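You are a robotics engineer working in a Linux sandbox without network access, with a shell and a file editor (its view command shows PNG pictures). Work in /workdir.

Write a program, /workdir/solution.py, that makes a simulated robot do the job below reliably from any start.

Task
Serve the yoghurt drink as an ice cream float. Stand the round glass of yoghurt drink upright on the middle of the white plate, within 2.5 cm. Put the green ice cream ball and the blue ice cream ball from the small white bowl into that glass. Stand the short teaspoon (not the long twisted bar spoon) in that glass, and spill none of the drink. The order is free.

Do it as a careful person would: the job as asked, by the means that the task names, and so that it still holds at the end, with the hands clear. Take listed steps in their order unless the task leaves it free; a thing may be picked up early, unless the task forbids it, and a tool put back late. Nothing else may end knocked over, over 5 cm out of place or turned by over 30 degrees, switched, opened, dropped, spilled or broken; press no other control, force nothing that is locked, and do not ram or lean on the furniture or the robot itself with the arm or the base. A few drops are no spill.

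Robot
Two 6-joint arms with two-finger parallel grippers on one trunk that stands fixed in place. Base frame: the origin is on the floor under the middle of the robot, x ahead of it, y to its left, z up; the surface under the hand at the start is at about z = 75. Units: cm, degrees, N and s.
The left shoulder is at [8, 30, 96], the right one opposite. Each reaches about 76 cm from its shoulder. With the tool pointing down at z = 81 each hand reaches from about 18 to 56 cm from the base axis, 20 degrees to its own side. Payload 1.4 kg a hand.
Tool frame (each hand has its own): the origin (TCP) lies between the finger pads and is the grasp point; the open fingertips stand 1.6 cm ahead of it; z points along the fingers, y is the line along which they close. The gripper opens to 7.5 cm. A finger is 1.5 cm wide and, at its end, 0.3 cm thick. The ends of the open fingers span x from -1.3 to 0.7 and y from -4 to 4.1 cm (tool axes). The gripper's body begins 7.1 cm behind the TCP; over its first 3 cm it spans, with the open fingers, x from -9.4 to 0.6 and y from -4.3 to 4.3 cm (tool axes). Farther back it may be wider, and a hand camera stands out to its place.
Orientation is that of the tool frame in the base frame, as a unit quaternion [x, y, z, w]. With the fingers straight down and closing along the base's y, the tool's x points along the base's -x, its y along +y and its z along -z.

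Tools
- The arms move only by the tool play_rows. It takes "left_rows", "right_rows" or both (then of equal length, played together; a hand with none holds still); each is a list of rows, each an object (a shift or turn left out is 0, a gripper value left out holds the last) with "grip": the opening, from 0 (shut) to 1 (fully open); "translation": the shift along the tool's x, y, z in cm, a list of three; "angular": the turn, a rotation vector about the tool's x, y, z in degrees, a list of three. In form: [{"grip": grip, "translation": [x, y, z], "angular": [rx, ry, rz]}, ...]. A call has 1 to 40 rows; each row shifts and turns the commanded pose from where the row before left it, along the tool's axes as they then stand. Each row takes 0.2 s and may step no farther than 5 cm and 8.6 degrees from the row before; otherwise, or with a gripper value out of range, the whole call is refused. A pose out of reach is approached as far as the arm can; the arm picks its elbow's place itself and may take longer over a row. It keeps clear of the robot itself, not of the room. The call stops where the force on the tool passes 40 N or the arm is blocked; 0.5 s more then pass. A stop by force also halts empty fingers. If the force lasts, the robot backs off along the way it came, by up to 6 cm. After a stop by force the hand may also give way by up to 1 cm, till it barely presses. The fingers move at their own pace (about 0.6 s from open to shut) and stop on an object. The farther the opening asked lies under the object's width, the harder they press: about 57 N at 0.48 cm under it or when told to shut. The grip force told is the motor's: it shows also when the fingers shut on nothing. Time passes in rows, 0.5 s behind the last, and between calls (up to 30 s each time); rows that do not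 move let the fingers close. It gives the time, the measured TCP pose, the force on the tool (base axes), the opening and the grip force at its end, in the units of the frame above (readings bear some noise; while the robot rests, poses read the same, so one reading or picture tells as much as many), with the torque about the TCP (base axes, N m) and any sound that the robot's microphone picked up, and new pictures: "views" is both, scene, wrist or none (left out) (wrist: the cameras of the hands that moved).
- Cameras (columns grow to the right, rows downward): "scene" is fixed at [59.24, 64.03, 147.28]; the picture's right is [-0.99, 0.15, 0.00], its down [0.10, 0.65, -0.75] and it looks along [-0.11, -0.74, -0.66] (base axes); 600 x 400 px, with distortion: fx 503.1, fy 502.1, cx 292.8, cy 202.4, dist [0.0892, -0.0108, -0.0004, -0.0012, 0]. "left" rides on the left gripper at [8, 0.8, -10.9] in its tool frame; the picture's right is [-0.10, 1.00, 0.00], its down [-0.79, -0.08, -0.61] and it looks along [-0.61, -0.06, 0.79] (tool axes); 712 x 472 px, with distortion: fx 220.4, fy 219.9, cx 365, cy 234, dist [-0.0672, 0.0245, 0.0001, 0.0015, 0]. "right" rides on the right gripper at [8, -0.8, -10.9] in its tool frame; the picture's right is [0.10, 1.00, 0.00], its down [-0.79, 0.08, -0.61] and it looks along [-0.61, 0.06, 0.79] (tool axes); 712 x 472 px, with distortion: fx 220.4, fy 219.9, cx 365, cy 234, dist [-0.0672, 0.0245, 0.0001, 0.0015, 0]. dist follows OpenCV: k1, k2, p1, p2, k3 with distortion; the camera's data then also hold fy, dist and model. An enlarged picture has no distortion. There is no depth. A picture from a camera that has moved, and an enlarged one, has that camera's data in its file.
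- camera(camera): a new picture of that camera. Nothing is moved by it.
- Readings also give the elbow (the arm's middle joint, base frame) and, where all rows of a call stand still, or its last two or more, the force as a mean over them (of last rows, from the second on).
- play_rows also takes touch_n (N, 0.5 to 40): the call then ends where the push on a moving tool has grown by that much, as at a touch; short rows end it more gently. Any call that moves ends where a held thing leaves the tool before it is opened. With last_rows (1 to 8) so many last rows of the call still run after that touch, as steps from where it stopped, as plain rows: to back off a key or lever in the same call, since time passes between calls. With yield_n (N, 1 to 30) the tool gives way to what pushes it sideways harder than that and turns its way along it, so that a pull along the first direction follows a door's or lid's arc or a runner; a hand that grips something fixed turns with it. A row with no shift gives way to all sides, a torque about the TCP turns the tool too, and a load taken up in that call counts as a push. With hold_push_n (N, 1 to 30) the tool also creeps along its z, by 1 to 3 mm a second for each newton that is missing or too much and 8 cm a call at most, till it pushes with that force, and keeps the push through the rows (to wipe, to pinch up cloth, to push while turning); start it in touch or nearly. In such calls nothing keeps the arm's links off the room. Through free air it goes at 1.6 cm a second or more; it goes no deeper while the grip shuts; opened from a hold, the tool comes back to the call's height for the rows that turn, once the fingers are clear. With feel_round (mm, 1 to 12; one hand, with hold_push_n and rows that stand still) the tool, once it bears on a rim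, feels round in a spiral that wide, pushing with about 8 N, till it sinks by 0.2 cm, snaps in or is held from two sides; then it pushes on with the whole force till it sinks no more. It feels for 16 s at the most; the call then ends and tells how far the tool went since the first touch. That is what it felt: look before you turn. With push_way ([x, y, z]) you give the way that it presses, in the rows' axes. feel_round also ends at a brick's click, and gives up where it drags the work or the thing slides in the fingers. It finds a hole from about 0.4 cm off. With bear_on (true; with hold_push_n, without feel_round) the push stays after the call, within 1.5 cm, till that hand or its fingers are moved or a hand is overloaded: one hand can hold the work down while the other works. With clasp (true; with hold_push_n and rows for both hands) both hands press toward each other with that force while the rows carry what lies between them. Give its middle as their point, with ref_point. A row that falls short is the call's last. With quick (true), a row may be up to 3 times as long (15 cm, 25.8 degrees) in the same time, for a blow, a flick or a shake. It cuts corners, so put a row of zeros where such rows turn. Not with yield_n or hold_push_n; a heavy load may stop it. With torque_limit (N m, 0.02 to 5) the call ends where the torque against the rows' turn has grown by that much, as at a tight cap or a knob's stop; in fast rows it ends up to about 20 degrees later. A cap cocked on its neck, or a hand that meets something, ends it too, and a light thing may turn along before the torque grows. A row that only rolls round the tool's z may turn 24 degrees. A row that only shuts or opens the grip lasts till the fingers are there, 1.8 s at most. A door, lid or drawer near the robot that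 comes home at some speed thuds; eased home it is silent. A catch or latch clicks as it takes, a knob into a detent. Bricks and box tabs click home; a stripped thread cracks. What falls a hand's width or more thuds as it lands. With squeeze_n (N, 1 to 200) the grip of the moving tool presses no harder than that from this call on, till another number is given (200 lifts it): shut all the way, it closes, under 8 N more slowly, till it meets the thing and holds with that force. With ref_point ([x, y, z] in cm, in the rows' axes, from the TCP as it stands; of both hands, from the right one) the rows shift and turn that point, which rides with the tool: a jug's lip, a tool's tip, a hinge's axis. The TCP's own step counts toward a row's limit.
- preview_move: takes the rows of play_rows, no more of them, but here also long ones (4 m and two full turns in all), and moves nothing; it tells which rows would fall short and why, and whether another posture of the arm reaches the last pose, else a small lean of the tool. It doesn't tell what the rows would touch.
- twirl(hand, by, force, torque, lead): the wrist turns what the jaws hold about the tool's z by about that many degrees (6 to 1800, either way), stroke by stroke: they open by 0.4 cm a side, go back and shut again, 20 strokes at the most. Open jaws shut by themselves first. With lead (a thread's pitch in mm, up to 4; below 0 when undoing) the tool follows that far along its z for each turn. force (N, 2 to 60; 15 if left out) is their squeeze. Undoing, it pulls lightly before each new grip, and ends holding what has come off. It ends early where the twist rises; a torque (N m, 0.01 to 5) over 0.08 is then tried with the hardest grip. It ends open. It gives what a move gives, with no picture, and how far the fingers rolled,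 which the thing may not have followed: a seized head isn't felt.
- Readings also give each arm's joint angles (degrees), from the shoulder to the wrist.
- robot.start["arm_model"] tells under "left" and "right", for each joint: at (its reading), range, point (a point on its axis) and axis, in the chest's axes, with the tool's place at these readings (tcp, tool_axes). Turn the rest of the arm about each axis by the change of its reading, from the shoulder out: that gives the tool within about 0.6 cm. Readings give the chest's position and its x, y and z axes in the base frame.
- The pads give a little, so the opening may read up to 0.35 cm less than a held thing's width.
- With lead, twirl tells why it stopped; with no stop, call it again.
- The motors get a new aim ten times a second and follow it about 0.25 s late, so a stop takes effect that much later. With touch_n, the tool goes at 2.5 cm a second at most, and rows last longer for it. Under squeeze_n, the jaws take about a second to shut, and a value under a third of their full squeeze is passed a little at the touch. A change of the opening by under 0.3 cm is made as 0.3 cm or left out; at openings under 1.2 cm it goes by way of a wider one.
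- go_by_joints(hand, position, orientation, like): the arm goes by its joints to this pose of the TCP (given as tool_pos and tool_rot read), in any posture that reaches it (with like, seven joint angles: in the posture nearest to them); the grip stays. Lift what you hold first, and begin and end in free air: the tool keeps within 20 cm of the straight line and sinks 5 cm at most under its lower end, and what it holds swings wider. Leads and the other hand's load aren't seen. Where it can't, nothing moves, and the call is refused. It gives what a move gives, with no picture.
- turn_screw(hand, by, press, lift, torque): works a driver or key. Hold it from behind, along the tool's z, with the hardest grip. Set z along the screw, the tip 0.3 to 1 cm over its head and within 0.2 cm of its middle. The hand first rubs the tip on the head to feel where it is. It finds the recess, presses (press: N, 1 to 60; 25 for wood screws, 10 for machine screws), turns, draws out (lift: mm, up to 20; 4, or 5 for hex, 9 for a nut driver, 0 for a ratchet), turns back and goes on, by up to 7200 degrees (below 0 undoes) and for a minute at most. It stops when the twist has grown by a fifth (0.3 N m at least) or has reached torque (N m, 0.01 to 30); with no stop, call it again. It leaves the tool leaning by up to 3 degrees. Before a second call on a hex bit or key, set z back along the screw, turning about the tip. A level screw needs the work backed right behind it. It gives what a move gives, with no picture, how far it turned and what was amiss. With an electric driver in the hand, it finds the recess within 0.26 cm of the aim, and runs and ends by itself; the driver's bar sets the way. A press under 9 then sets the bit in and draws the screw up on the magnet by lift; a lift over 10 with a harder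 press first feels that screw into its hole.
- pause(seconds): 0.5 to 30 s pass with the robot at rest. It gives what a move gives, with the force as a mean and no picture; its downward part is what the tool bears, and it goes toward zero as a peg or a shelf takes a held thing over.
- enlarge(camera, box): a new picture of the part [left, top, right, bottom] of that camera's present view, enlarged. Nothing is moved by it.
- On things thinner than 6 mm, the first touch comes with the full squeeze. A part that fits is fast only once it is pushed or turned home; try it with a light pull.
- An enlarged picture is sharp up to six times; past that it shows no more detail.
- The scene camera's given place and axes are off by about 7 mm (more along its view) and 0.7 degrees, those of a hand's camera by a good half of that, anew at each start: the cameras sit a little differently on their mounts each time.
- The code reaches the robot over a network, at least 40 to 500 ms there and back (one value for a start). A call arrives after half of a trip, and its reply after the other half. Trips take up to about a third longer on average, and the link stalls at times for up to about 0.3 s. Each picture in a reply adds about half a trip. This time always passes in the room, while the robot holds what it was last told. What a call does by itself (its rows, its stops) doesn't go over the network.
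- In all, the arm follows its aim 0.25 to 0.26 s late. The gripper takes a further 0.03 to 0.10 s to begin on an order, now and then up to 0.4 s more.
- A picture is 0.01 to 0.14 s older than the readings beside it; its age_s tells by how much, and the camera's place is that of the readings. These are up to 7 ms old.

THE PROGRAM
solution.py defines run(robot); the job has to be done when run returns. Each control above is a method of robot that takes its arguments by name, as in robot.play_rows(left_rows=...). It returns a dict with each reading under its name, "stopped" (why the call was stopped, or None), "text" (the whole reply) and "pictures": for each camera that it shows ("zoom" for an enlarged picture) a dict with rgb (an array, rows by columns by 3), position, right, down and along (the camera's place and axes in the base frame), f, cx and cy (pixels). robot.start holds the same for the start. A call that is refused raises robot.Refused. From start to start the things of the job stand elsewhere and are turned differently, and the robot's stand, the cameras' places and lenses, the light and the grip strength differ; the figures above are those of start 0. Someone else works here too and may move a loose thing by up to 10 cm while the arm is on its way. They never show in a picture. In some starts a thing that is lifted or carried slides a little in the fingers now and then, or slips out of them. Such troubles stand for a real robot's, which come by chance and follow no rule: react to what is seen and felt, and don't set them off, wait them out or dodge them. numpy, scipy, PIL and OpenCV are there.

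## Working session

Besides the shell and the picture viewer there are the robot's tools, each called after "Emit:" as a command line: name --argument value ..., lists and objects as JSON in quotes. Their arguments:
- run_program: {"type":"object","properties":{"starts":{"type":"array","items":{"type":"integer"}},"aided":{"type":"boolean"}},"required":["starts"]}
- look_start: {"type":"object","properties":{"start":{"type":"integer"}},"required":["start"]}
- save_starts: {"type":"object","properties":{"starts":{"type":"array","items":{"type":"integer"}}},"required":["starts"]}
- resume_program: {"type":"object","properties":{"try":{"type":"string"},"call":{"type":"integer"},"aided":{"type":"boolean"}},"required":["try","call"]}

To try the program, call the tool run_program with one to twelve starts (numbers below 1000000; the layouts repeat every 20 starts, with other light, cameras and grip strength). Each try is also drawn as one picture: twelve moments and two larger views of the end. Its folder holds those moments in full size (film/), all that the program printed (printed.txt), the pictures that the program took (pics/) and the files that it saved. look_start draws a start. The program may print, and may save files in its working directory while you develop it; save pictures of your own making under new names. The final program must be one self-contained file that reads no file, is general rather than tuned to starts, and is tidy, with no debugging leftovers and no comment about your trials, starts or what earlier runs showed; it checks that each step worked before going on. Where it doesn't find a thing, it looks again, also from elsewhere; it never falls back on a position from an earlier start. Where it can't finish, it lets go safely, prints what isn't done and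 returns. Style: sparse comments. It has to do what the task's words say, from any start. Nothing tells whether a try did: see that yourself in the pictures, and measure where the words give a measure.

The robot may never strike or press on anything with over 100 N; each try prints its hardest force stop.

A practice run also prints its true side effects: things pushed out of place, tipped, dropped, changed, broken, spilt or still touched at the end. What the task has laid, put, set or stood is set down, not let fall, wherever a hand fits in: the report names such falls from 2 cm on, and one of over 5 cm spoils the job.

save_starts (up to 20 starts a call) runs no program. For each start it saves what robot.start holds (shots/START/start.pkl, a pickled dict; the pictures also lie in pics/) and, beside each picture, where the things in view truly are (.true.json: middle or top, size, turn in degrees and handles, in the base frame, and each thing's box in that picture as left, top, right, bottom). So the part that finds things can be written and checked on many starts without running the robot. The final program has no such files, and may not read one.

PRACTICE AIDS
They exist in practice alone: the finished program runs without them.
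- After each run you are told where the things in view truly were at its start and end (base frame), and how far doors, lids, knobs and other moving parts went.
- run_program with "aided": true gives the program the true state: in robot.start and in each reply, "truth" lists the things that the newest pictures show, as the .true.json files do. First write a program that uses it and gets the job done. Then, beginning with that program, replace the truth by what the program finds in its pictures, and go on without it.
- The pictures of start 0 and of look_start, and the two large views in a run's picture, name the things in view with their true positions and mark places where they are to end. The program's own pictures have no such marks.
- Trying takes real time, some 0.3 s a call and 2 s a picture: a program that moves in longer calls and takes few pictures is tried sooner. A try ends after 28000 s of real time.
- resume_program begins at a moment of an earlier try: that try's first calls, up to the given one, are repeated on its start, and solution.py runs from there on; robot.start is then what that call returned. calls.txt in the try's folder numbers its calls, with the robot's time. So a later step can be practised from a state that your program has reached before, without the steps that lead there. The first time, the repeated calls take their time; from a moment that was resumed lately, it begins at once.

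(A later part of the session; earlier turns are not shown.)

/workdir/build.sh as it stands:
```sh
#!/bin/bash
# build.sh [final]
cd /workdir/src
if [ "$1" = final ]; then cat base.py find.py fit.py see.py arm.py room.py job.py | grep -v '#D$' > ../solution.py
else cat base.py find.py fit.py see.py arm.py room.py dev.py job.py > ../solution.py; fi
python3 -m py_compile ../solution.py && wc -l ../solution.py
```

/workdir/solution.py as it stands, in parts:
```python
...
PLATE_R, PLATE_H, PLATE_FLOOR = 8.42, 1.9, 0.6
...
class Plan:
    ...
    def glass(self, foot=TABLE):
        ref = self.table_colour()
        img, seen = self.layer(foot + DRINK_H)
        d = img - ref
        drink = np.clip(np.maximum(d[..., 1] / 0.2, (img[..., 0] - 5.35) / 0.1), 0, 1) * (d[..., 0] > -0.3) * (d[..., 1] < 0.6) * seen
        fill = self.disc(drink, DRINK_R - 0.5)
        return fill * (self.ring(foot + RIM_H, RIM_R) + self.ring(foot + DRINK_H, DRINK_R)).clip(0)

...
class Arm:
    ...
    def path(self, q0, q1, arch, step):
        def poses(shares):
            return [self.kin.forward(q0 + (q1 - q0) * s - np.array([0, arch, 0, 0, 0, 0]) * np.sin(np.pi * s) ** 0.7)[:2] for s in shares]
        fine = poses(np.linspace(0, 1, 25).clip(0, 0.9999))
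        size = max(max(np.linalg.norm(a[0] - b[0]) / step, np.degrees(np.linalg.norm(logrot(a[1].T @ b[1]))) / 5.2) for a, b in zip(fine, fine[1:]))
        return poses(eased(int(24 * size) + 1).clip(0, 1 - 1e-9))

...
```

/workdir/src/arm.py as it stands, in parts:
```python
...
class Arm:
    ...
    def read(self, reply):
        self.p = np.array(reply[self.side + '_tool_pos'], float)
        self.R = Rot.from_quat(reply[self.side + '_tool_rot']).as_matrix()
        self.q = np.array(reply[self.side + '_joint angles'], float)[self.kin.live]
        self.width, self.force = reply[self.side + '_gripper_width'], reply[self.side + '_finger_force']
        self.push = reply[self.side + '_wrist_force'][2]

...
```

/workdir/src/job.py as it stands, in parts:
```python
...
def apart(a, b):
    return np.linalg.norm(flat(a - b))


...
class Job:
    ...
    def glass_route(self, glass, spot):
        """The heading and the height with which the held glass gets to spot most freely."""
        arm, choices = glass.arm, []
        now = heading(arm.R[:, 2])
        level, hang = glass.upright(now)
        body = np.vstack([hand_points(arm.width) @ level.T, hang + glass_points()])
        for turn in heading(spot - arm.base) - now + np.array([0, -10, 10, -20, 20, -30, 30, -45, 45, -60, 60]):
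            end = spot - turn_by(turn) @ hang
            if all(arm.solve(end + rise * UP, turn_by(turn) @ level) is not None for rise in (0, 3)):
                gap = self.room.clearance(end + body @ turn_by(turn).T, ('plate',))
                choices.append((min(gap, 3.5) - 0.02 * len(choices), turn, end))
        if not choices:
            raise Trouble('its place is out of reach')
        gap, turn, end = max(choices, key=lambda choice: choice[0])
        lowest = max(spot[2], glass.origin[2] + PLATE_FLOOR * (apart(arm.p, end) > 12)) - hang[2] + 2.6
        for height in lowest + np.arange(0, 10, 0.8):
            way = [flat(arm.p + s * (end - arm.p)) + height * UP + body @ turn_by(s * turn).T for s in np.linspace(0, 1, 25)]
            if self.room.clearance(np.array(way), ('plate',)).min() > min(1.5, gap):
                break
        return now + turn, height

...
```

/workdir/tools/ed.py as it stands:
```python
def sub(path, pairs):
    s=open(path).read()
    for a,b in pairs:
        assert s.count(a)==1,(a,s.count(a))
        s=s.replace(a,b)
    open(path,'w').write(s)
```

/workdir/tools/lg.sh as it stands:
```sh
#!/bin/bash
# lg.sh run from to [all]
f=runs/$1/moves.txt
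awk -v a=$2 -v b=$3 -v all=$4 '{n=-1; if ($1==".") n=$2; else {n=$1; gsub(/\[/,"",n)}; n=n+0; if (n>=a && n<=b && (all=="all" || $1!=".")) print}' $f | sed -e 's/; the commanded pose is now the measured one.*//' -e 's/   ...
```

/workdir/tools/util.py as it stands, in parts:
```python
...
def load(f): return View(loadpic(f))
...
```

```bash
cd /workdir; cat > /tmp/g3.py <<'EOF'
import sys,glob,pickle,numpy as np,re
np.set_printoptions(precision=2,suppress=True)
for d in sorted(sum([glob.glob('runs/%s*'%a) for a in sys.argv[1:]],[])):
    try: F=pickle.load(open(d+'/fits.pkl','rb'))
    except Exception: continue
    H=[f for f in F if f['name']=='glass' and 5.5<f['width']<7.4 and f['truth']['glass']]
    if not H: continue
    txt=open(d+'/moves.txt').read()
    def item(f):
        t=f['truth']['glass']; pl=f['truth']['plate']
        dist=np.hypot(*(np.array(t['centre'][:2])-pl['centre'][:2])) if pl else -1
        return '%.0f:%.1f(%+.1f)/%d'%(dist,t['foot_top_z'][0]-75,f['foot'][2]-t['foot_top_z'][0],t['tilt'])
    print(d[5:].replace('start',''),'S' if 'left the tool' in txt.split('afloat')[0] else ' ',' '.join(item(f) for f in H[:9]))
EOF
python3 /tmp/g3.py 059 060 052; W=170 tools/lg.sh 060_start169 20 50 all | cut -c1-170
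```

```text
052_148   39:0.0(+0.1)/0 39:0.0(+0.0)/0 29:3.6(+0.5)/3 20:3.5(+0.3)/3 10:3.4(+0.3)/4 1:3.4(+0.1)/3
052_149   32:0.0(-0.1)/0 32:0.0(-0.0)/0 24:3.6(+0.1)/1 16:3.6(-0.1)/0 8:3.7(-0.1)/1 0:3.4(+0.0)/1
052_150   45:0.0(+1.2)/0 45:0.0(+1.2)/0 36:4.0(+1.4)/2 27:3.6(+1.5)/4 18:3.1(+1.5)/6 9:3.7(+1.5)/7 0:2.5(+1.4)/8
052_152   44:0.0(+1.3)/0 44:0.0(+1.3)/0 35:3.8(+1.7)/3 27:3.7(+1.5)/3 18:3.4(+1.6)/5 9:3.7(+1.6)/7 1:3.0(+1.3)/8
052_153   37:0.0(-0.9)/0 37:0.0(-0.9)/0 28:4.8(-0.6)/2 19:4.1(-0.7)/5 10:4.2(-0.5)/7 0:3.8(-0.4)/8
052_154   43:0.0(-0.3)/0 43:0.0(-0.2)/0 35:4.1(+0.1)/2 26:3.8(+0.1)/3 18:3.4(-0.1)/3 9:4.1(-0.2)/2 0:3.5(+0.0)/2
052_155 S 33:0.0(+0.9)/0 33:0.0(+0.9)/0 33:0.0(+0.9)/0 33:0.0(+0.9)/0 25:3.7(+1.3)/3 17:3.4(+1.2)/3 9:3.3(+1.3)/4 1:2.5(+1.3)/5
052_156   29:0.0(+1.4)/0 29:0.0(+1.4)/0 20:3.7(+1.5)/1 10:3.4(+1.6)/2 1:3.2(+1.5)/2 0:3.1(+1.4)/2
052_157   39:0.0(+1.5)/0 39:0.0(+1.5)/0 29:4.0(+1.6)/1 20:3.6(+1.6)/2 10:3.6(+1.7)/3 1:2.7(+1.8)/3
059_148   39:0.0(+0.1)/0 39:0.0(+0.1)/0 29:3.9(+0.3)/2 19:3.6(+0.3)/2 10:3.6(+0.2)/3 1:3.5(+0.1)/3
059_151   36:0.0(+2.1)/0 36:0.0(+2.1)/0 28:3.6(+2.6)/3 18:3.3(+2.4)/3 10:3.5(+2.3)/3 1:2.9(+2.1)/4
059_152   44:0.0(+1.3)/0 44:0.0(+1.3)/0 35:3.8(+1.8)/4 27:3.2(+1.9)/7 18:3.1(+1.9)/10 10:3.6(+2.0)/13 1:2.3(+2.0)/16
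059_155 S 33:0.0(+1.0)/0 33:0.0(+1.0)/0 31:0.0(+0.9)/0 31:0.0(+0.9)/0 28:0.0(+0.8)/0 28:0.0(+0.8)/0 18:3.9(+1.0)/1 10:3.5(+1.0)/2 1:2.8(+0.9)/2
059_158   36:0.0(+1.5)/1 36:0.0(+1.5)/1 27:3.7(+1.9)/3 18:3.2(+1.9)/3 10:3.2(+1.8)/3 0:2.6(+1.8)/4
059_159 S 45:0.0(+0.2)/0 45:0.0(+0.2)/0 44:0.0(+0.2)/0 44:0.0(+0.2)/0 35:3.5(+0.6)/3 26:3.3(+0.5)/4 18:3.2(+0.5)/6 9:3.5(+0.3)/6 1:2.2(+0.5)/7
059_160   37:0.0(-0.9)/0 37:0.0(-0.9)/0 28:5.0(-0.6)/3 19:4.2(-0.6)/4 9:4.3(-0.7)/4 0:4.1(-0.6)/4
059_161   31:0.0(-0.5)/0 31:0.0(-0.5)/0 23:4.1(-0.4)/1 16:3.7(-0.4)/1 8:3.7(-0.5)/2 1:3.7(-0.5)/2
059_162   44:0.0(+0.4)/0 44:0.0(+0.4)/0 35:3.9(+0.7)/3 26:3.9(+0.6)/4 18:3.8(+0.5)/5 9:3.4(+0.5)/5 0:3.0(+0.4)/5
059_163   38:0.0(+0.6)/0 38:0.0(+0.6)/0 29:4.1(+1.1)/4 20:3.6(+1.0)/4 10:3.4(+0.9)/4 1:2.5(+0.9)/4
059_164   26:0.0(+1.4)/0 26:0.0(+1.4)/0 17:3.8(+1.8)/2 9:3.4(+1.7)/2 0:2.7(+1.6)/3
059_165   23:0.0(+1.6)/0 23:0.0(+1.6)/0 15:3.6(+2.1)/3 7:3.3(+2.0)/3 0:2.9(+1.7)/2
060_130   45:0.0(+1.3)/1 45:0.0(+1.3)/1 36:4.1(+1.8)/4 27:3.5(+1.7)/4 18:3.7(+1.6)/5 9:3.8(+1.3)/4 0:3.3(+0.8)/3
060_152   44:0.0(+1.3)/0 44:0.0(+1.3)/0 35:4.0(+1.9)/4 27:3.6(+1.7)/5 18:3.5(+1.6)/6 9:3.9(+1.2)/3 1:2.9(+1.3)/3
060_159 S 45:0.0(+0.2)/1 45:0.0(+0.2)/1 36:4.1(+0.5)/3 29:0.0(+0.2)/1 29:0.0(+0.2)/1 19:3.0(+0.4)/4 10:3.2(+0.3)/4 5:2.9(+0.3)/5 1:3.1(+0.2)/4
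060_166   45:0.0(+0.9)/0 45:0.0(+0.9)/0 43:0.0(+0.8)/0 43:0.0(+0.8)/0 34:3.7(+1.3)/3 26:3.4(+1.2)/3 18:3.4(+1.1)/3 9:3.5(+1.2)/4 1:2.6(+1.2)/4
060_167   34:0.0(+1.0)/0 34:0.0(+1.0)/0 25:3.4(+1.3)/2 17:3.5(+1.3)/3 9:3.7(+1.1)/3 0:3.0(+1.0)/2
060_168   39:0.0(+0.1)/0 39:0.0(+0.1)/0 29:3.9(+0.4)/2 20:3.6(+0.3)/2 10:3.7(+0.2)/2 1:3.7(-0.0)/1
060_169   32:0.0(-0.1)/0 32:0.0(-0.1)/0 25:3.7(+0.1)/1 16:3.5(+0.1)/2 8:3.4(-0.0)/2 0:3.1(+0.0)/2
060_170   45:0.0(+1.2)/0 45:0.0(+1.2)/0 36:4.2(+1.5)/3 27:3.7(+1.4)/3 18:3.9(+1.3)/3 9:3.7(+0.9)/2 1:3.5(+0.7)/1 1:2.7(+0.8)/1
060_171   36:0.0(+2.1)/0 36:0.0(+2.1)/0 27:3.4(+2.4)/2 19:3.3(+2.4)/2 10:3.5(+2.3)/2 1:3.0(+1.8)/1
060_172   44:0.0(+1.3)/0 44:0.0(+1.3)/0 35:4.0(+1.6)/3 27:3.6(+1.6)/3 18:3.6(+1.4)/3 10:4.1(+1.3)/3 1:3.2(+1.1)/2
060_173   37:0.0(-1.0)/0 37:0.0(-1.0)/0 28:4.8(-0.7)/2 19:4.4(-0.7)/3 9:4.3(-0.7)/3 0:4.3(-0.7)/3
060_174   43:0.0(-0.3)/0 43:0.0(-0.3)/0 35:4.0(+0.0)/2 26:3.8(-0.1)/2 18:3.8(-0.2)/2 9:3.7(-0.1)/3 0:3.5(-0.2)/2
 . 20 l n=6 p=[70.09 35.1 84.3 ] lag=[-1.11 -0.01 -3.33] [-0.3 4.4 0.2] F=[8.8, 0.8, -4.6] w=6.94 34.0 
 . 21 l n=6 p=[70.75 35.12 86.07] lag=[-1.45 -0.07 -3.91] [-0.2 5.5 -0.1] F=[5.2, 0.5, -4.5] w=6.94 33.1 
 . 22 l n=2 p=[71.17 35.18 86.8 ] lag=[-1.41 -0.07 -3.76] [-0.3 5.5 -0.1] F=[-5.4, -0.7, -4.2] w=6.94 33.7 
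 . 23 l n=7 p=[65.3 30.31 87.4 ] lag=[-1.18 0.36 -3.02] [-0.1 5. 0.5] F=[7.4, 0.2, -2.9] w=6.94 32.8 
[24 45s] fit glass [65.34 30.17 78.82] tilt [-3.1 0.1] score 0.73 d=[ 0.24 -0.03 0.12] tcp [65.33 30.26 87.39]
[24 45s] held [6.77 0.36 5.24] [-0.79 -0.05 -0.61]
 . 25 l n=7 p=[59.05 24.96 87.16] lag=[-1.2 0.44 -2.55] [0.6 4.7 0.5] F=[6.1, 0.7, -4.4] w=6.94 33.5 
[26 48s] fit glass [59.12 24.85 78.56] tilt [-3. 0.5] score 0.71 d=[ 0.32 -0.05 0.06] tcp [59.06 24.9 87.15]
[26 48s] held [6.75 0.37 5.3 ] [-0.79 -0.05 -0.61]
 . 27 l n=7 p=[52.92 19.54 86.97] lag=[-1.09 0.47 -2.28] [1.2 4.2 0.1] F=[7.9, -1.3, -4.8] w=6.94 32.5 
[28 52s] fit glass [52.92 19.5 78.36] tilt [-2.2 0.9] score 0.72 d=[ 0.22 -0. -0.04] tcp [52.89 19.48 86.94]
[28 52s] held [6.76 0.38 5.27] [-0.79 -0.05 -0.61]
 . 29 l n=8 p=[46.69 14.19 86.71] lag=[-0.99 0.63 -2.07] [1.8 3.8 0.2] F=[3.5, -1.3, -2.9] w=6.94 32.8 
[30 55s] fit glass [46.75 14.18 78.15] tilt [-1.6 0.7] score 0.63 d=[ 0.25 -0.02 0.05] tcp [46.73 14.17 86.71]
[30 55s] held [6.77 0.36 5.23] [-0.79 -0.05 -0.61]
[30 55s] fit plate [46.9 14.04 74.77] tilt [-2.2 1.3] score 0.7 d=[ 0.4 -0.16 -0.23] tcp [46.73 14.17 86.71]
 . 31 l n=2 p=[46.23 14.43 86.93] lag=[-0.9 0.46 -1.85] [ 1.9 3.3 -0.3] F=[4.4, -2.4, -3.1] w=6.94 33.3 
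 . 32 l n=2 p=[46.05 14.54 86.71] lag=[-1.03 0.46 -1.67] [ 1.9 3.3 -0.3] F=[2.3, -0.7, -2.0] w=6.94 32.6 
 . 33 l n=2 p=[46.09 14.54 86.7 ] lag=[-1.04 0.42 -1.28] [ 1.8 3. -0.2] F=[0.4, -1.5, -0.4] w=6.94 32.5 
 . 34 l n=2 p=[46.2 14.51 86.51] lag=[-0.93 0.39 -1.07] [ 1.6 2.7 -0.3] F=[0.0, -0.7, 0.1] w=6.94 32.4 
 . 35 l n=2 p=[46.12 14.54 86.05] lag=[-0.98 0.37 -1.13] [ 1.8 2.8 -0.2] F=[-0.1, -0.5, 0.3] w=6.94 33.1 
 . 36 l n=2 p=[46.11 14.59 85.66] lag=[-1. 0.38 -1.12] [ 1.6 2.7 -0.3] F=[-0.2, -0.2, 0.6] w=6.94 32.8 
 . 37 l n=2 p=[46.19 14.56 85.32] lag=[-0.94 0.34 -1.06] [ 1.7 2.8 -0.3] F=[0.0, -1.3, 0.0] w=6.94 32.8 
 . 38 l n=2 p=[46.06 14.61 84.84] lag=[-1.04 0.37 -1.14] [ 1.8 2.9 -0.2] F=[0.9, -0.6, -0.5] w=6.94 33.4 
 . 39 l n=2 p=[46.18 14.58 84.51] lag=[-0.97 0.34 -1.07] [ 1.6 2.7 -0.3] F=[-0.1, -0.5, 0.2] w=6.94 33.1 
 . 40 l n=2 p=[46.2 14.58 84.1 ] lag=[-0.92 0.33 -1.08] [ 1.6 2.7 -0.3] F=[0.4, -0.2, -0.6] w=6.94 32.9 
 . 41 l n=2 p=[46.39 14.51 84.07] lag=[-0.7 0.24 -0.71] [ 1.4 2. -0.2] F=[-0.6, -0.7, 1.3] w=6.94 33.1 
 . 42 l n=2 p=[46.62 14.39 84.01] lag=[-0.47 0.12 -0.37] [ 1.1 1.4 -0.1] F=[-0.9, -0.4, 2.9] w=6.94 32.9 
 . 43 l n=2 p=[46.82 14.31 83.95] lag=[-0.27 0.04 -0.03] [ 0.7 0.4 -0.2] F=[-0.5, 0.9, 4.9] w=6.94 32.4 
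[43 73s] set down True [ 0.68 -0.29 0.02]
 . 44 l n=4 p=[46.98 14.27 84.01] lag=[-0.11 0. 0.03] [ 0.4 0. -0.3] F=[-0.2, -0.4, 1.7] w=7.5 0.1 
 . 45 l n=5 p=[46.34 14.52 86.27] lag=[ 0.18 -0.11 -0.21] [ 0.3 -0.4 -0.2] F=[2.8, -1.7, -2.7] w=7.5 0.0 
 . 46 l n=4 p=[43.54 15.65 91.45] lag=[ 0.18 -0.08 -0.03] [ 0.3 -0.5 -0.2] F=[4.5, -3.1, -2.0] w=7.5 0.0 
 . 47 l n=8 p=[42.07 16. 91.63] lag=[-0.2 0.15 0. ] [-0.1 -0.3 0.4] F=[-7.2, 3.6, -2.7] w=7.5 0.0 
[48 81s] fit glass [46.46 13.85 75.47] tilt [-0. -0.4] score 0.63 d=[-0.04 -0.25 -0.13] tcp [42.09 15.97 91.71]
[48 81s] afloat [0.0, 0.0] ['glass']
[48 81s] fit plate [46.53 13.93 74.69] tilt [-0.1 -0.1] score 0.8 d=[ 0.03 -0.27 -0.31] tcp [42.09 15.97 91.71]
[48 81s] off the middle [-0.08 -0.08 0.78]
 . 49 l n=6 p=[ 31.77 20.08 102.05] lag=[ 0. 0.14 -0.57] [0.2 0.4 0.1] F=[1.6, -0.3, -1.2] w=7.5 0.1 
 . 50 l n=14 p=[ 23.62 50.95 102.64] lag=[-0.17 -0.22 0.02] [ 0.4 0. -0.3] F=[-1.7, -4.2, -2.2] w=7.5 0.1 
```

```bash
cd /workdir; sed -n 460,873p src/job.py
```

```text
        self.room.at.pop(colour, None)
        for steepest, aside in ((12, 0), (2, 40), (22, -40)):
            self.spot_balls_in_bowl(self.find('bowl', steepest, aside)[1])
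            if colour in self.room.at:
                return True
        if elsewhere([self.room.at[name] for name in ('glass', 'bowl') if name in self.room.at], colour):
            return False
        raise Missing(f'{TITLES[colour]} was not found')

    def ball_grasp(self, colour):
        """The arm and the orientation whose fingers get round the ball most freely, unlike those that failed."""
        ball = self.room.at[colour]
        frames = np.array([(turn, pitch, roll) for pitch in range(0, 46, 5) for turn in (range(-180, 180, 15) if pitch else [0])
                           for roll in range(-180, 180, 10) if np.sin(np.radians(pitch)) * abs(np.sin(np.radians(roll))) < 0.25])
        turn, pitch, roll = frames.T
        awkward = np.abs((turn - roll + 180) % 360 - 180) / 600 + pitch * (1 - np.cos(np.radians(turn))) / 150 + (pitch - 15).clip(0) / 50
        wide, caged = (hand_points(width) - BALL_IN_HAND for width in (BALL_OPENING, BALL_CAGE))
        choices = []
        for arm in self.arms:
            Rs = np.array([tool_frame(heading(ball - arm.base) + frame[0], *frame[1:]) for frame in frames])
            above, there = ball + 0.6 * UP + wide @ Rs.transpose(0, 2, 1), ball + caged @ Rs.transpose(0, 2, 1)
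            near = np.minimum(*(self.room.clearance(pts, (colour, 'clutter')) for pts in (above, there + 0.15 * UP)))
            far = self.room.clearance(there[:, caged[:, 2] < -5], set(self.room.at) - {'glass'} | {'clutter'})
            value = 1.5 * np.minimum(near, 0.5) + 0.5 * np.minimum(far - 2.5, 0) - 2 * np.abs(Rs[:, 2, 1]) - awkward - 0.3 * arm.parked
            for R in self.tried[colour]:
                value -= 0.7 * (np.einsum('nij,ij->n', Rs, R) > 1 + 2 * np.cos(np.radians(25)))
            choices += [(value[k], arm, Rs[k]) for k in np.flatnonzero((near > -1.0) & (far > 0.5))]
        for value, arm, R in sorted(choices, key=lambda choice: -choice[0]):
            if all(arm.solve(ball - R @ BALL_IN_HAND + rise * UP + 0.7 * R[:, 2], R) is not None for rise in (0, 11)):
                log('ball grasp', arm.side, round(value, 2), 'z', R[:, 2], 'x', R[:, 0], 'tilt', round(R[2, 1], 2))  #D
                return arm, R
        raise Trouble(f'{TITLES[colour]} is out of reach')

    def track_ball(self, arm, colour, in_bowl, reach, leeway, least):
        """The hand's place for gripping the ball. One that shows less clearly than least is placed by the bowl."""
        ball, bowl, look = self.room.at[colour], self.room.at.get('bowl'), arm.look()
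        if in_bowl:
            look = self.measure(look, 'bowl', (reach, 5.0), height=0.4 * reach)
            if look:
                for name in set(BALLS) & set(self.room.at):
                    self.room.at[name] = self.room.at[name] + self.room.at['bowl'] - bowl
                self.spot_balls_in_bowl(look, least)
        elif not self.spot_ball(look, colour, ball, leeway, height=0.6):
            look = None
        if not look or apart(self.room.at[colour], ball) > leeway:
            raise Trouble(f'{TITLES[colour]} is not where it was')
        return self.room.at[colour] - look.tool @ BALL_IN_HAND

    def pick_ball(self, colour):
        in_bowl = self.find_ball(colour)
        arm, R = self.ball_grasp(colour)
        self.travel(arm, self.room.at[colour] - R @ BALL_IN_HAND + 10 * UP, R, grip=BALL_OPENING)
        self.tried[colour].append(R)
        arm.shift(self.track_ball(arm, colour, in_bowl, 1.5, 4.0, 0.4) + 3.2 * UP - arm.p, step=1.2)
        goal = self.track_ball(arm, colour, in_bowl, 0.8, 1.5, 0.58)
        arm.shift(goal + 1.6 * UP - arm.p, step=0.5)
        arm.lower(goal, goal[2] + 0.85, step=0.3)
        log('at ball', arm.p - goal)  #D
        if arm.p[2] > goal[2] + 1.3 or apart(arm.p, goal) > 0.8:
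            raise Trouble(f'the fingers did not get round {TITLES[colour]}')
        arm.grip(BALL_CAGE, wait=1)
        if arm.lower(arm.p, goal[2] + (0.2 if in_bowl else -1.0), step=0.25):
            arm.shift(0.6 * (arm.p[2] - arm.aim[2]) * UP)
        log('at ball', arm.p - goal)  #D
        arm.pinch(colour)
        del self.room.at[colour]
        return arm

    def drop_ball(self, arm):
        arm.rise()
        top = self.where('glass') + 9.2 * UP
        for pitch in (17, 24, 31, 38, 45):
            R = tool_frame(heading(top - arm.base), pitch)
            spot = unit(flat(R[:, 2])) * (pitch - 15) * 0.035 - R @ BALL_IN_HAND
            if all(arm.solve(top + spot + R[:, 2] * 2 + rise * UP, R) is not None for rise in (0, 7)):
                break
        self.bring(arm)
        self.travel(arm, top + spot + (8 if 'spoon' in self.brought else 5) * UP, R, step=1.5)
        self.face_glass(arm, arm.look(), 2.0, 4.0)
        arm.reach(self.room.at['glass'] + spot + 11 * UP, step=0.7, within=0.3)
        self.face_glass(arm, arm.look(), 0.7, 1.5)
        log_truth(arm.held)  #D
        goal = self.room.at['glass'] + spot
        arm.lower(goal, goal[2] + 7.9, step=0.55)
        self.face_glass(arm, arm.look(), 0.5, 1.5)
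        log_truth(arm.held)  #D
        miss = arm.p - self.room.at['glass'] - spot
        if apart(miss, 0) > 1.3 or miss[2] > 9.2:
            raise Trouble('it did not get into the mouth of the glass')
        arm.release(0.8)
        arm.shift(7 * UP, step=0.8)

    def add_ball(self, colour):
        arm = self.pick_ball(colour)
        self.deliver(arm, lambda: self.drop_ball(arm))

    # The spoon

    def beside_glass(self, look, near):
        """Near the glass, the dishes' places are taken from the same picture as the spoon's."""
        foot = self.where('glass')
        mended = apart(near, foot) < 14 and self.measure(look, 'glass', (1.5,))
        for name in ('plate', 'bowl'):
            if name in self.room.at:
                self.room.at[name] = self.room.at[name] + self.room.at['glass'] - foot
        return mended or look

    def spot_spoon(self, look, near, level, reach, headings=None):
        """The best match near a place: its score, and its middle and way. The middle is mended for how high it would lie."""
        look, matches = self.beside_glass(look, near), [(0, near, UP)]
        plan = Plan.around(look, near, reach + 11, 0.125)
        for fine in (True, False):
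            matches += plan.spoons(plan.distance(near) < reach, level, fine, headings)
            score, centre, way = max(matches, key=lambda match: match[0])
            if score > SURE['spoon']:
                break
        px = look.project(centre + 0.7 * UP)
        for _ in range(3):
            centre = look.on_plane(px, self.room.level(centre, way) + 0.7)
        log_spoon(look, centre - 0.7 * UP, heading(way), score)  #D
        return score, (flat(centre) + TABLE * UP, way)

    def spoon_sightings(self, known):
        """A spoon that has been seen before may have fallen onto the plate, behind the glass. A match off to one side gets a second look."""
        round_glass = (self.looks([self.where('glass')], aside=aside) for aside in (50, -50) if known)
        for place, arm, look in itertools.chain(self.looks(known), *round_glass, self.looks([], 'spoon')):
            score, spoon = self.spot_spoon(look, place, self.room.ground(place), 13)
            yield score, spoon, arm, look
            for place, arm, look in self.looks([spoon[0]] if score > 0.4 and apart(spoon[0], place) > 3 else []):
                yield *self.spot_spoon(look, place, self.room.level(*spoon), 4), arm, look

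    def find_spoon(self):
        """The first clear match, or else the best. One counts for less where it has been chosen in vain."""
        known, best, found = [self.last_seen['spoon']] if 'spoon' in self.last_seen else [], -np.inf, None
        for score, spoon, arm, look in self.spoon_sightings(known):
            rank = score - 0.06 * sum(apart(spoon[0], place) < 3 for place in self.picks)
            if score > LIKELY['spoon'] and rank > best:
                best, found = rank, (spoon, arm, look)
            if rank > SURE['spoon']:
                break
        if not found:
            raise Missing('the teaspoon was not found')
        spoon, arm, look = found
        self.picks.append(spoon[0])
        if known and apart(known[0], spoon[0]) > 3:
            self.tried['spoon'].clear()
        self.last_seen['spoon'], beyond = spoon[0], spoon[0] + 14 * unit(flat(spoon[0] - arm.base))
        self.room.map_clutter([look] + [seen[2] for seen in self.looks([beyond], None, 20, 22, arms=[arm])], *spoon)
        log_clutter(self.room)  #D
        return spoon

    def spoon_grasps(self):
        """Grasps by the handle's end to stand the spoon, then others all along it to lay it down better."""
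        arms = sorted(self.arms, key=lambda a: a.parked)
        grasps = [SpoonGrasp(arm, -SPOON_GRIP, slant, final=True) for slant in (25, 20, 15, 10) for arm in arms]
        holds = [(along, bank) for places in ((-1, -SPOON_GRIP), (1.5, -5.5, 4.8)) for bank in (0, 11, -11, 18, -18) for along in places]
        grasps += [SpoonGrasp(arm, along, slant, sense, bank) for along, bank in holds
                   for slant in (0, -12, 12, -24, 24) for arm in arms for sense in (1, -1)]
        return [grasp for grasp in grasps if grasp.sights()]

    def spoon_pose(self, grasp, spoon):
        """The hand's pose for a grasp, with the fingertips on whatever lies under them."""
        p, R = grasp.pose(*spoon)
        ground = max(self.room.ground(p + R @ (TIP_CORNER + [0, side * grasp.opening / 2, 0])) for side in (1, -1))
        return p + (ground - TABLE) * UP, R

    def hand_fits(self, grasp, spoon, spare, rise=11):
        (p, R), hand = self.spoon_pose(grasp, spoon), hand_points(grasp.opening)
        pts, out = p + hand @ R.T, max(spare, 0.1) * unit(flat(p - grasp.arm.base))
        upper = pts[hand[:, 2] < -2]
        return (self.room.clearance(upper, ('plate',)) > 1.2 + spare and self.room.clearance(np.vstack([upper, pts + 1.5 * UP])) > 0.6 + spare / 2
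                and all(apart(p + R @ WRIST, bump) > 5 for bump in self.bumps)
                and all(grasp.arm.solve(p + d, R) is not None for d in (out - UP, out + rise * UP, -out)))

    def spoon_entry(self, grasp):
        """The hand's orientation with the held spoon standing in the glass."""
        arm, foot, choices = grasp.arm, self.where('glass'), []
        for lean in (13, 18, 22):
            for turn in (0, 15, -15, 30, -30, 45, -45, 60, -60):
                pitch = 90 - grasp.slant - SPOON_DROOP - lean
                R = tool_frame(heading(foot - arm.base) + turn, pitch)
                p, back = foot + 11 * UP, -unit(flat(R[:, 2]))
                gap = self.room.clearance(p + hand_points(SPOON_OPENING) @ R.T, ('glass', 'clutter'))
                if gap > 1.8 and all(arm.solve(p + d, R) is not None for d in (-UP, 13 * UP, 13 * UP + 8 * back)):
                    choices.append((min(gap, 4) - abs(turn) / 60 - abs(pitch - 48) / 10, R))
        return max(choices, key=lambda choice: choice[0])[1] if choices else None

    def spoon_places(self, spoon):
        """Free places round the spoon, the nearest and roomiest first."""
        choices = []
        for turn, x, y in itertools.product(range(-160, 161, 20), *[range(-12, 13, 4)] * 2):
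            place = spoon[0] + [x, y, 0], turn_by(turn) @ spoon[1]
            pts = spoon_points(*place) + 0.5 * UP
            if (turn or x or y) and self.room.clearance(pts) > 3:
                choices.append((abs(turn) / 15 + np.hypot(x, y) - 1.5 * min(self.room.clearance(pts, self.room.at), 8), place))
        return [place for _, place in sorted(choices, key=lambda choice: choice[0])]

    def way_is_free(self, grasp, spoon, place, spare):
        """The spoon is drawn halfway to its place before it turns."""
        start, end = (centre + grasp.along * way for centre, way in (spoon, place))
        turn = (heading(place[1]) - heading(spoon[1]) + 180) % 360 - 180
        least = min(1.5, self.room.clearance(spoon_points(*spoon) + 4 * UP) - 0.2)
        for share, turned in ((0.25, 0), (0.5, 0), (2 / 3, 1 / 3), (5 / 6, 2 / 3)):
            way = turn_by(turned * turn) @ spoon[1]
            pose = start + share * (end - start) - grasp.along * way + 4 * UP, way
            if self.room.clearance(spoon_points(*pose)) < (1.5 if turned * turn else least) or not self.hand_fits(grasp, pose, spare, 1):
                return False
        return True

    def spoon_plan(self, grasps, spoon, spare):
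        """The first grasp that serves and, unless it is final, where it lays the spoon: ready for one that is, or at least free."""
        stands = functools.cache(lambda grasp: self.spoon_entry(grasp) is not None)
        fits = functools.cache(lambda grasp: self.hand_fits(grasp, spoon, spare))
        finals = [grasp for grasp in self.spoon_grasps() if grasp.final and grasp.slant >= 20]
        places = self.spoon_places(spoon)

        @functools.cache
        def ready(k):
            centre, way = places[k]
            return any(all(self.hand_fits(g, (centre, turn_by(error) @ way), 1.5) for error in (-9, 9)) and stands(g) for g in finals)
        on_counter = max(self.room.ground(p) for p in spoon_points(*spoon)[1:11]) == TABLE
        for anywhere, grasp in itertools.product((False, True), grasps):
            if grasp.final and on_counter and fits(grasp) and stands(grasp):
                return grasp, None
            for k, place in enumerate(places if fits(grasp) and not grasp.final else []):
                if (anywhere or ready(k)) and self.hand_fits(grasp, place, spare + 0.5, 5) and self.way_is_free(grasp, spoon, place, spare):
                    return grasp, place
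        return None

    def track_spoon(self, arm, spoon, reach, turn):
        score, seen = self.spot_spoon(arm.look(), spoon[0], self.room.level(*spoon), reach, heading(spoon[1]) + np.linspace(-turn, turn, 17))
        if score < 0.38:
            raise Trouble('the teaspoon is not where it was')
        self.last_seen['spoon'] = seen[0]
        self.room.shift_clutter(seen[0] - spoon[0])
        return seen

    def opening_at(self, grasp, p, R):
        """Wide where there is room, so that the fingers hide little of the spoon."""
        return OPEN if self.room.clearance(p + hand_points(OPEN) @ R.T) > 2.5 else grasp.opening

    def hover_over_spoon(self, spoon):
        """Brings a hand over the spoon. Gives the grasp, where to lay the spoon if need be, and the spoon as seen from there."""
        def setbacks(grasp):
            return 2.5 * (not grasp.final) + sum(1 + (g == grasp) for g in self.tried['spoon'] if (g.arm, g.sense) == (grasp.arm, grasp.sense))
        for _ in range(4):
            grasps = sorted(self.spoon_grasps(), key=setbacks)
            for spare in (0.6, 0.15, -0.45):
                plan = self.spoon_plan(grasps, spoon, spare)
                if plan:
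                    break
            else:
                break
            grasp = plan[0]
            self.tried['spoon'].append(grasp)
            p, R = self.spoon_pose(grasp, spoon)
            with self.minding(p + R @ WRIST):
                self.travel(grasp.arm, p + 10 * UP, R, grip=self.opening_at(grasp, p + 10 * UP, R))
            spoon = self.track_spoon(grasp.arm, spoon, 5.5, 20)
            log('spoon plan', grasp.arm.side, grasp[1:])  #D
            plan = self.spoon_plan([grasp], spoon, spare - 0.45)
            if plan:
                return (*plan, spoon)
        raise Trouble('the teaspoon is out of reach')

    def pick_spoon(self, grasp, spoon):
        arm, (p, R) = grasp.arm, self.spoon_pose(grasp, spoon)
        with self.minding(p + R @ WRIST):
            p = p + grasp.sights()[0] * UP
            arm.shift(p - arm.p, R, step=1.0, grip=self.opening_at(grasp, p, R))
            spoon = self.track_spoon(arm, spoon, 1.8, 8)
            p, R = self.spoon_pose(grasp, spoon)
            arm.grip(grasp.opening, wait=2)
            arm.shift(p + 1.5 * UP - arm.p, R, step=1.0)
        arm.lower(p, TABLE - 1.0, gently=p[2] > grasp.pose(*spoon)[0][2])
        log('spoon touch', arm.p - p)  #D
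        if arm.p[2] > p[2] + 3.0:
            raise Trouble('the fingers did not get down to the teaspoon')
        arm.seize('spoon', SPOON_SQUEEZE)
        return HeldSpoon(grasp)

    def lift_spoon(self, held, height):
        """Draws it out from under the robot's platform first."""
        arm = held.arm
        under = PLATFORM[1, 0] + 2.5 - (arm.p + held.ends() @ arm.R.T)[:, 0].min()
        if under > 0 and arm.p[2] < PLATFORM[1, 2]:
            arm.took = arm.took[0] + [under, 0, 0], arm.took[1]
            arm.shift([under, 0, 2.0], step=0.8)
        arm.rise(height)

    def lay_spoon(self, held, place):
        arm, (p, R) = held.arm, held.grasp.pose(*place)
        self.lift_spoon(held, arm.took[0][2] - TABLE + 4.5)
        arm.shift(flat(p - arm.p) / 2)
        arm.shift(p + 4 * UP - arm.p, R, turn=5.0)
        arm.shift(-2 * UP, step=1.0)
        arm.lower(p, p[2] - 2.0)
        arm.relax()
        arm.release(held.grasp.opening - arm.width)
        self.last_seen['spoon'] = place[0]
        arm.rise()

    def stand_spoon(self, held):
        arm, entry = held.arm, self.spoon_entry(held.grasp)
        self.lift_spoon(held, 14 if arm.R[2, 2] < -0.85 else 24)
        if entry is None:
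            raise Trouble('the glass is out of reach')
        back = -unit(flat(entry[:, 2]))
        self.bring(arm)
        self.travel(arm, self.room.at['glass'] + 11.5 * UP + 8 * back - entry @ held.tip, entry, load=held.ends(), step=2.0)
        for behind, reach, leeway in ((4.0, 2.0, 4.0), (0.2, 1.0, 1.5)):
            look = self.face_glass(arm, held.look(), reach, leeway)
            log_truth('spoon')  #D
            goal = self.room.at['glass'] + behind * back - look.tool @ held.tip
            arm.reach(goal + 11.0 * UP, step=1.0, within=0.3)
        if arm.lower(goal, goal[2] + 7.2, step=0.7):
            held.tip = held.drooped(next(held.doubts))
            raise Trouble('it met the rim')
        look = self.face_glass(arm, held.look(), 0.7, 1.5)
        log_truth('spoon')  #D
        goal = self.room.at['glass'] + 0.9 * back - look.tool @ held.tip
        if apart(goal, arm.p) > 2.8:
            raise Trouble('it is not in the mouth of the glass')
        arm.shift(goal + 2.6 * UP - arm.p, step=0.5)
        arm.lower(goal, goal[2] + 0.4, step=0.45, gently=True)
        log('spoon in', arm.p - goal)  #D
        if arm.p[2] > goal[2] + 3.0:
            raise Trouble('it did not reach the bottom')
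        arm.look()  #D
        log_truth('spoon')  #D
        arm.release(2.3)
        arm.shift(2.5 * back + 3.5 * UP, step=0.7)
        arm.shift(2 * back + (TABLE + 19 - arm.p[2]) * UP)

    def add_spoon(self):
        for _ in range(2):
            grasp, place, spoon = self.hover_over_spoon(self.find_spoon())
            log('place', place)  #D
            held = self.pick_spoon(grasp, spoon)
            self.tried['spoon'], self.picks = [], []
            if place is None:
                return self.deliver(held.arm, lambda: self.stand_spoon(held))
            self.deliver(held.arm, lambda: self.lay_spoon(held, place))

    # The whole job

    def inspect(self):
        """Looks at the glass, from up to three sides, and notes what is where it belongs."""
        offsets = []
        self.done.discard('glass')
        for steepest, aside in ((17, 0), next(self.sides), next(self.sides)):
            arm, look = self.find('glass', steepest, aside)
            foot = self.room.at['glass']
            log('afloat', [round(look.afloat(colour, foot), 2) for colour in BALLS], sorted(self.brought))  #D
            self.done |= {colour for colour in BALLS if colour in self.brought and look.afloat(colour, foot) > 0.3}
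            if 'spoon' in self.brought - self.done:
                near = arm.close_up(look, foot + np.vstack([circle(2, 4.5, 12), circle(14, 5, 12)])[:, :3])
                keep(near, name='near', foot=foot, tilt=(0, 0), score=1, px=near.project(foot + glass_points()))  #D
                log('handle', round(near.handle(foot), 2))  #D
                if near.handle(foot) > 0.08:
                    self.done.add('spoon')
            if self.measure(look.hiding(foot + glass_points()), 'plate', (1.5, 4.0), near=foot - PLATE_FLOOR * UP, height=0.4, lean=1.0):
                offsets.append(apart(foot, self.room.at['plate']))
                log('off the middle', foot - self.room.at['plate'])  #D
            if offsets and np.mean(offsets) < (1.5 if len(offsets) == 1 else 1.9):
                self.done.add('glass')
            if self.done >= self.brought:
                break
        if not offsets:
            self.room.at.pop('plate', None)

    def attempt(self, step, *args):
        """Gives the number of tries that it counts for."""
        cost = 1
        try:
            step(*args)
        except Trouble as trouble:
            print(f'trying again: {trouble}')
            log('trouble', trouble)  #D
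            if isinstance(trouble, Missing):
                cost, self.changed = 3, bool(self.brought)
        for arm in self.arms:
            try:
                arm.withdraw()
            except Trouble as trouble:
                print(trouble)
        return cost

    def serve(self):
        """Gives the things that did not get to their places."""
        steps = {'glass': (self.place_glass,), 'green': (self.add_ball, 'green'), 'blue': (self.add_ball, 'blue'), 'spoon': (self.add_spoon,)}
        tries = dict.fromkeys(steps, 0)
        self.attempt(self.survey)
        while True:
            at_hand = 'glass' in self.room.at and min(apart(self.room.at['glass'], arm.base) for arm in self.arms) < TOP_REACH
            left = [name for name in steps if name not in self.done and tries[name] < TRIES and (at_hand or name == 'glass')]
            if not left:
                return [name for name in steps if name not in self.done]
            name = min(set(left) & set(BALLS), key=lambda colour: (tries[colour], BALLS.index(colour))) if left[0] in BALLS else left[0]
            tries[name] += self.attempt(*steps[name])
            if self.changed:
                self.attempt(self.inspect)
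                self.changed = False


def run(robot):
    robot = Spy(robot)  #D
    job = Job(robot)
    left = job.serve()
    for arm in job.arms:
        job.attempt(arm.park)
    for name in left:
        print(f'not done: {TITLES[name]} is not seen', 'on the middle of the plate' if name == 'glass' else 'in the glass')
    robot.done()  #D
```

```bash
cd /workdir; ls shots | tr '\n' ' '; ls shots/0 shots/0/pics; python3 - <<'EOF'
import json,glob
f=glob.glob('shots/0/pics/*scene*.true.json')[0]
T=json.load(open(f))
T=T if isinstance(T,list) else T.get('things',T)
print(json.dumps(T[0])[:500])
EOF
grep -n "PLATE_R\|PLATE_H\|PLATE_FLOOR" src/find.py src/fit.py src/see.py | head -5; grep -l "left the tool" runs/*/printed.txt | xargs grep -l "the glass is not there yet" | tr '\n' ' '
```

```text
0 1 10 11 12 120 121 128 13 14 15 152 155 16 17 18 19 2 20 21 22 23 24 25 26 27 28 29 3 30 31 32 33 34 35 36 37 38 39 4 40 41 42 43 44 45 46 47 48 49 5 50 51 52 53 54 55 56 57 58 59 6 7 8 9 shots/0:
pics
start.pkl

shots/0/pics:
000_left.json
000_left.png
000_left.true.json
000_right.json
000_right.png
000_right.true.json
000_scene.json
000_scene.png
000_scene.true.json
{"name": "round glass", "centre": [70.2, -5.9, 79.6], "size": [8.1, 8.0, 9.2], "yaw": -90.0, "tilt": 0, "foot_top_z": [75.0, 84.2], "box": [162, 213, 207, 271]}
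src/find.py:4:PLATE_R, PLATE_H, PLATE_FLOOR = 8.42, 1.9, 0.6
src/find.py:100:        return self.ring(TABLE + PLATE_H, PLATE_R)
src/find.py:144:                mark *= np.where(np.abs(self.distance(centre) - PLATE_R) < 1.0, 0.5, 1)
src/see.py:38:    return np.vstack([circle(PLATE_H, PLATE_R, 200), circle(PLATE_H - 0.6, PLATE_R - 0.9, 60)])
runs/036_start51/printed.txt runs/038_start52/printed.txt runs/038_start59/printed.txt runs/040_start112/printed.txt runs/040_start115/printed.txt runs/043_start121/printed.txt runs/043_start123/printed.txt runs/043_start127/printed.txt runs/050_start140/printed.txt runs/050_start141/printed.txt runs/052_start155/printed.txt runs/059_start155/printed.txt runs/059_start159/printed.txt runs/060_start159/printed.txt runs/061_start182/printed.txt 
```

```bash
cd /workdir; cat > /tmp/p1.py <<'EOF'
import json,glob,numpy as np
for s in range(20):
    T={}
    for f in glob.glob(f'shots/{s}/pics/*.true.json'):
        for t in json.load(open(f)): T[(t['name'],tuple(np.round(t.get('centre',t.get('top',[0,0,0])))))]=t
    g=[t for k,t in T.items() if k[0]=='round glass']; p=[t for k,t in T.items() if k[0]=='side plate']
    if not g or not p: print(s,'?',len(g),len(p)); continue
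    a,b=np.array(g[0]['centre'][:2]),np.array(p[0]['centre'][:2])
    out=[]
    for k,t in T.items():
        if k[0] in('round glass','side plate') or 'centre' not in t or 'foot_top_z' not in t: continue
        c=np.array(t['centre'][:2]); u=np.clip((c-a)@(b-a)/((b-a)@(b-a)),0,1); d=np.linalg.norm(c-a-u*(b-a))-max(t['size'][:2])/2
        if d<6 and t['foot_top_z'][0]>74: out.append('%s d=%.1f u=%.2f h=%.1f'%(k[0],d,u,t['foot_top_z'][1]-75))
    print(s,a,b,out)
EOF
python3 /tmp/p1.py; for r in 036_start51 038_start52 038_start59 040_start112 040_start115 043_start121 043_start123 043_start127 052_start155 059_start155 059_start159 060_start159; do echo $r; grep -m1 -B1 "left the tool" runs/$r/moves.txt | sed -e 's/  */ /g' | cut -c1-150; done
```

```text
036_start51
[26 38s] held [5.87 0.15 5.64] [-0.75 -0.03 -0.66]
 . 27 r n=8 p=[53.48 -9.54 90.45] lag=[ 1.12 -0.29 -0.84] [-0.3 1. -1.2] F=[-2.2, -0.4, -1.1] w=1.25 0.1 stopped in row 7 (right hand): the held thing
038_start52
[30 54s] held [ 8.01 -0.15 5.09] [-0.82 0.01 -0.58]
 . 31 l n=8 p=[54.87 4.49 91.65] lag=[ 1.24 0.23 -0.55] [0.3 0.6 2.3] F=[3.4, -0.1, 0.1] w=4.22 0.0 stopped in row 7 (left hand): the held thing left 
038_start59
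 . 29 r n=2 p=[68.97 -6.15 86.57] lag=[-1.14 -0.45 -3.86] [-1.8 5.2 -0.1] F=[8.8, 2.4, -3.0] w=7.33 34.0 
 . 30 r n=8 p=[61.58 -4.91 89.89] lag=[ 0.1 -0.15 -0.53] [-0.1 0.4 -0.5] F=[-0.5, 0.3, 0.2] w=4.66 0.0 stopped in row 8 (right hand): the held thing l
040_start112
040_start115
043_start121
 . 22 r n=6 p=[ 69.23 -11.22 82.82] lag=[-0.55 -0.18 -2.39] [-0.5 2.6 0.1] F=[2.4, 0.3, -2.3] w=7.18 34.4 
 . 23 r n=6 p=[ 70.23 -11.12 86.42] lag=[-0.08 -0.18 -1.29] [-0.4 1.4 -0.2] F=[-0.8, 0.0, -0.2] w=4.45 0.2 stopped in row 6 (right hand): the held thi
043_start123
[24 47s] held [7.14 0.25 4.14] [-0.91 -0.04 -0.42]
 . 25 r n=9 p=[56.44 -4.35 90.5 ] lag=[ 0.01 -0.03 -0.24] [-0.1 0.2 -0.3] F=[-1.7, 0.1, -0.4] w=1.57 0.0 stopped in row 9 (right hand): the held thing
043_start127
 . 21 r n=3 p=[74.45 -6.06 86.64] lag=[-1.07 -0.32 -5.11] [-2.2 6.1 0. ] F=[15.1, 4.3, -6.5] w=7.04 31.6 
 . 22 r n=2 p=[75.44 -5.81 91.43] lag=[-0.13 0.01 -0.87] [ 0. 0.4 -0. ] F=[-8.2, -3.7, 0.8] w=1.63 0.0 stopped in row 2 (right hand): the held thing l
052_start155
 . 25 l n=2 p=[69.71 3.78 87.22] lag=[-1.1 0.58 -4.3 ] [2.3 5.4 0.2] F=[8.2, -2.8, -6.0] w=7.1 36.0 
 . 26 l n=7 p=[66.39 3.56 90.16] lag=[ 3.6 0.35 -1.2 ] [0.4 1.1 2.3] F=[-2.2, 0.9, -1.3] w=4.1 0.1 stopped in row 4 (left hand): the held thing left t
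059_start155
 . 23 l n=2 p=[69.77 3.87 87.68] lag=[-0.98 0.57 -4.12] [2.4 5.1 0.2] F=[7.7, -2.7, -4.6] w=6.92 33.7 
 . 24 l n=7 p=[65.27 3.71 90.44] lag=[ 2.54 0.42 -1.22] [0.3 1.1 1.8] F=[4.7, -1.4, -0.7] w=2.16 0.0 stopped in row 5 (left hand): the held thing left
059_start159
 . 25 r n=6 p=[68.86 -6.31 83.81] lag=[-0.99 -0.39 -3.51] [-1.4 3.9 -0.1] F=[3.9, 2.0, -4.0] w=7.03 33.0 
 . 26 r n=6 p=[70.1 -5.8 87.58] lag=[-0.65 -0.31 -2.24] [-1.1 2.7 -0.2] F=[-6.2, -2.8, 0.2] w=4.06 0.1 stopped in row 4 (right hand): the held thing l
060_start159
[29 57s] held [7.02 0.45 4.21] [-0.87 -0.06 -0.49]
 . 30 r n=8 p=[53.55 -3.54 89.6 ] lag=[ 0.04 -0.11 -0.59] [-0.2 0.6 -0.3] F=[-0.7, -0.8, 0.9] w=1.65 0.1 stopped in row 8 (right hand): the held thingTraceback (most recent call last):
  File "/tmp/p1.py", line 5, in <module>
    for t in json.load(open(f)): T[(t['name'],tuple(np.round(t.get('centre',t.get('top',[0,0,0])))))]=t
                                    ~^^^^^^^^
TypeError: string indices must be integers, not 'str'
grep: runs/040_start112/moves.txt: No such file or directory
grep: runs/040_start115/moves.txt: No such file or directory
```

```bash
cd /workdir; sed -i "s/for t in json.load(open(f)): T/J=json.load(open(f)); J=J if isinstance(J,list) else J['things']\n        for t in J: T/" /tmp/p1.py; python3 /tmp/p1.py
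```

```text
0 [70.2 -5.9] [34.6  2.8] []
1 [ 70.2 -10.9] [39.3 -7.4] []
2 [70.2 -5.9] [26.8 -4.8] []
3 [75.2 -5.9] [37.  -3.1] []
4 [70.2 -5.9] [44.4 -6. ] []
5 [70.2 -5.9] [47.7 -2.7] []
6 [70.2  4.1] [25.7  3.1] []
7 [75.2 -5.9] [41.7 -7. ] []
8 [ 70.2 -15.9] [ 31.1 -16.3] []
9 [71.5 34.9] [46.5 14.2] []
10 [70.2  4.1] [25.4  2.5] []
11 [ 70.2 -10.9] [ 34. -10.] []
12 [70.2  4.1] [26.4  7.6] []
13 [70.2  4.1] [33.   7.6] []
14 [ 70.2 -10.9] [27.4 -4.3] []
15 [70.2  4.1] [37.6  4.3] []
16 [70.2 -0.9] [41.2  2.1] []
17 [70.2  4.1] [31.   3.1] []
18 [70.2 -5.9] [34. -5.] []
19 [70.2 -5.9] [25.7 -0.1] ['teaspoon d=3.1 u=0.57 h=1.4']
```

```bash
cd /workdir; rm -rf bak/v12_src_final; cp -r src bak/v12_src_final; python3 - <<'EOF'
import sys; sys.path.insert(0,'tools')
from ed import sub
sub('src/job.py',[("""        lowest = max(spot[2], glass.origin[2] + PLATE_FLOOR * (apart(arm.p, end) > 12)) - hang[2] + 2.6
        for height in lowest + np.arange(0, 10, 0.8):
""","""        lowest = glass.origin[2] + 2.0
        if apart(arm.p + hang, self.room.at['plate']) < 21:
            lowest = max(spot[2], glass.origin[2] + PLATE_FLOOR * (apart(arm.p, end) > 12)) + 2.6
        for height in lowest - hang[2] + np.arange(0, 10, 0.8):
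"""),
('"""The heading and the height with which the held glass gets to spot most freely."""','"""The heading and the height with which the held glass gets to spot most freely. It goes higher near the plate\'s rim."""')])
EOF
./build.sh; wc -l solution.py
```

```text
1830 ../solution.py
1830 solution.py
```

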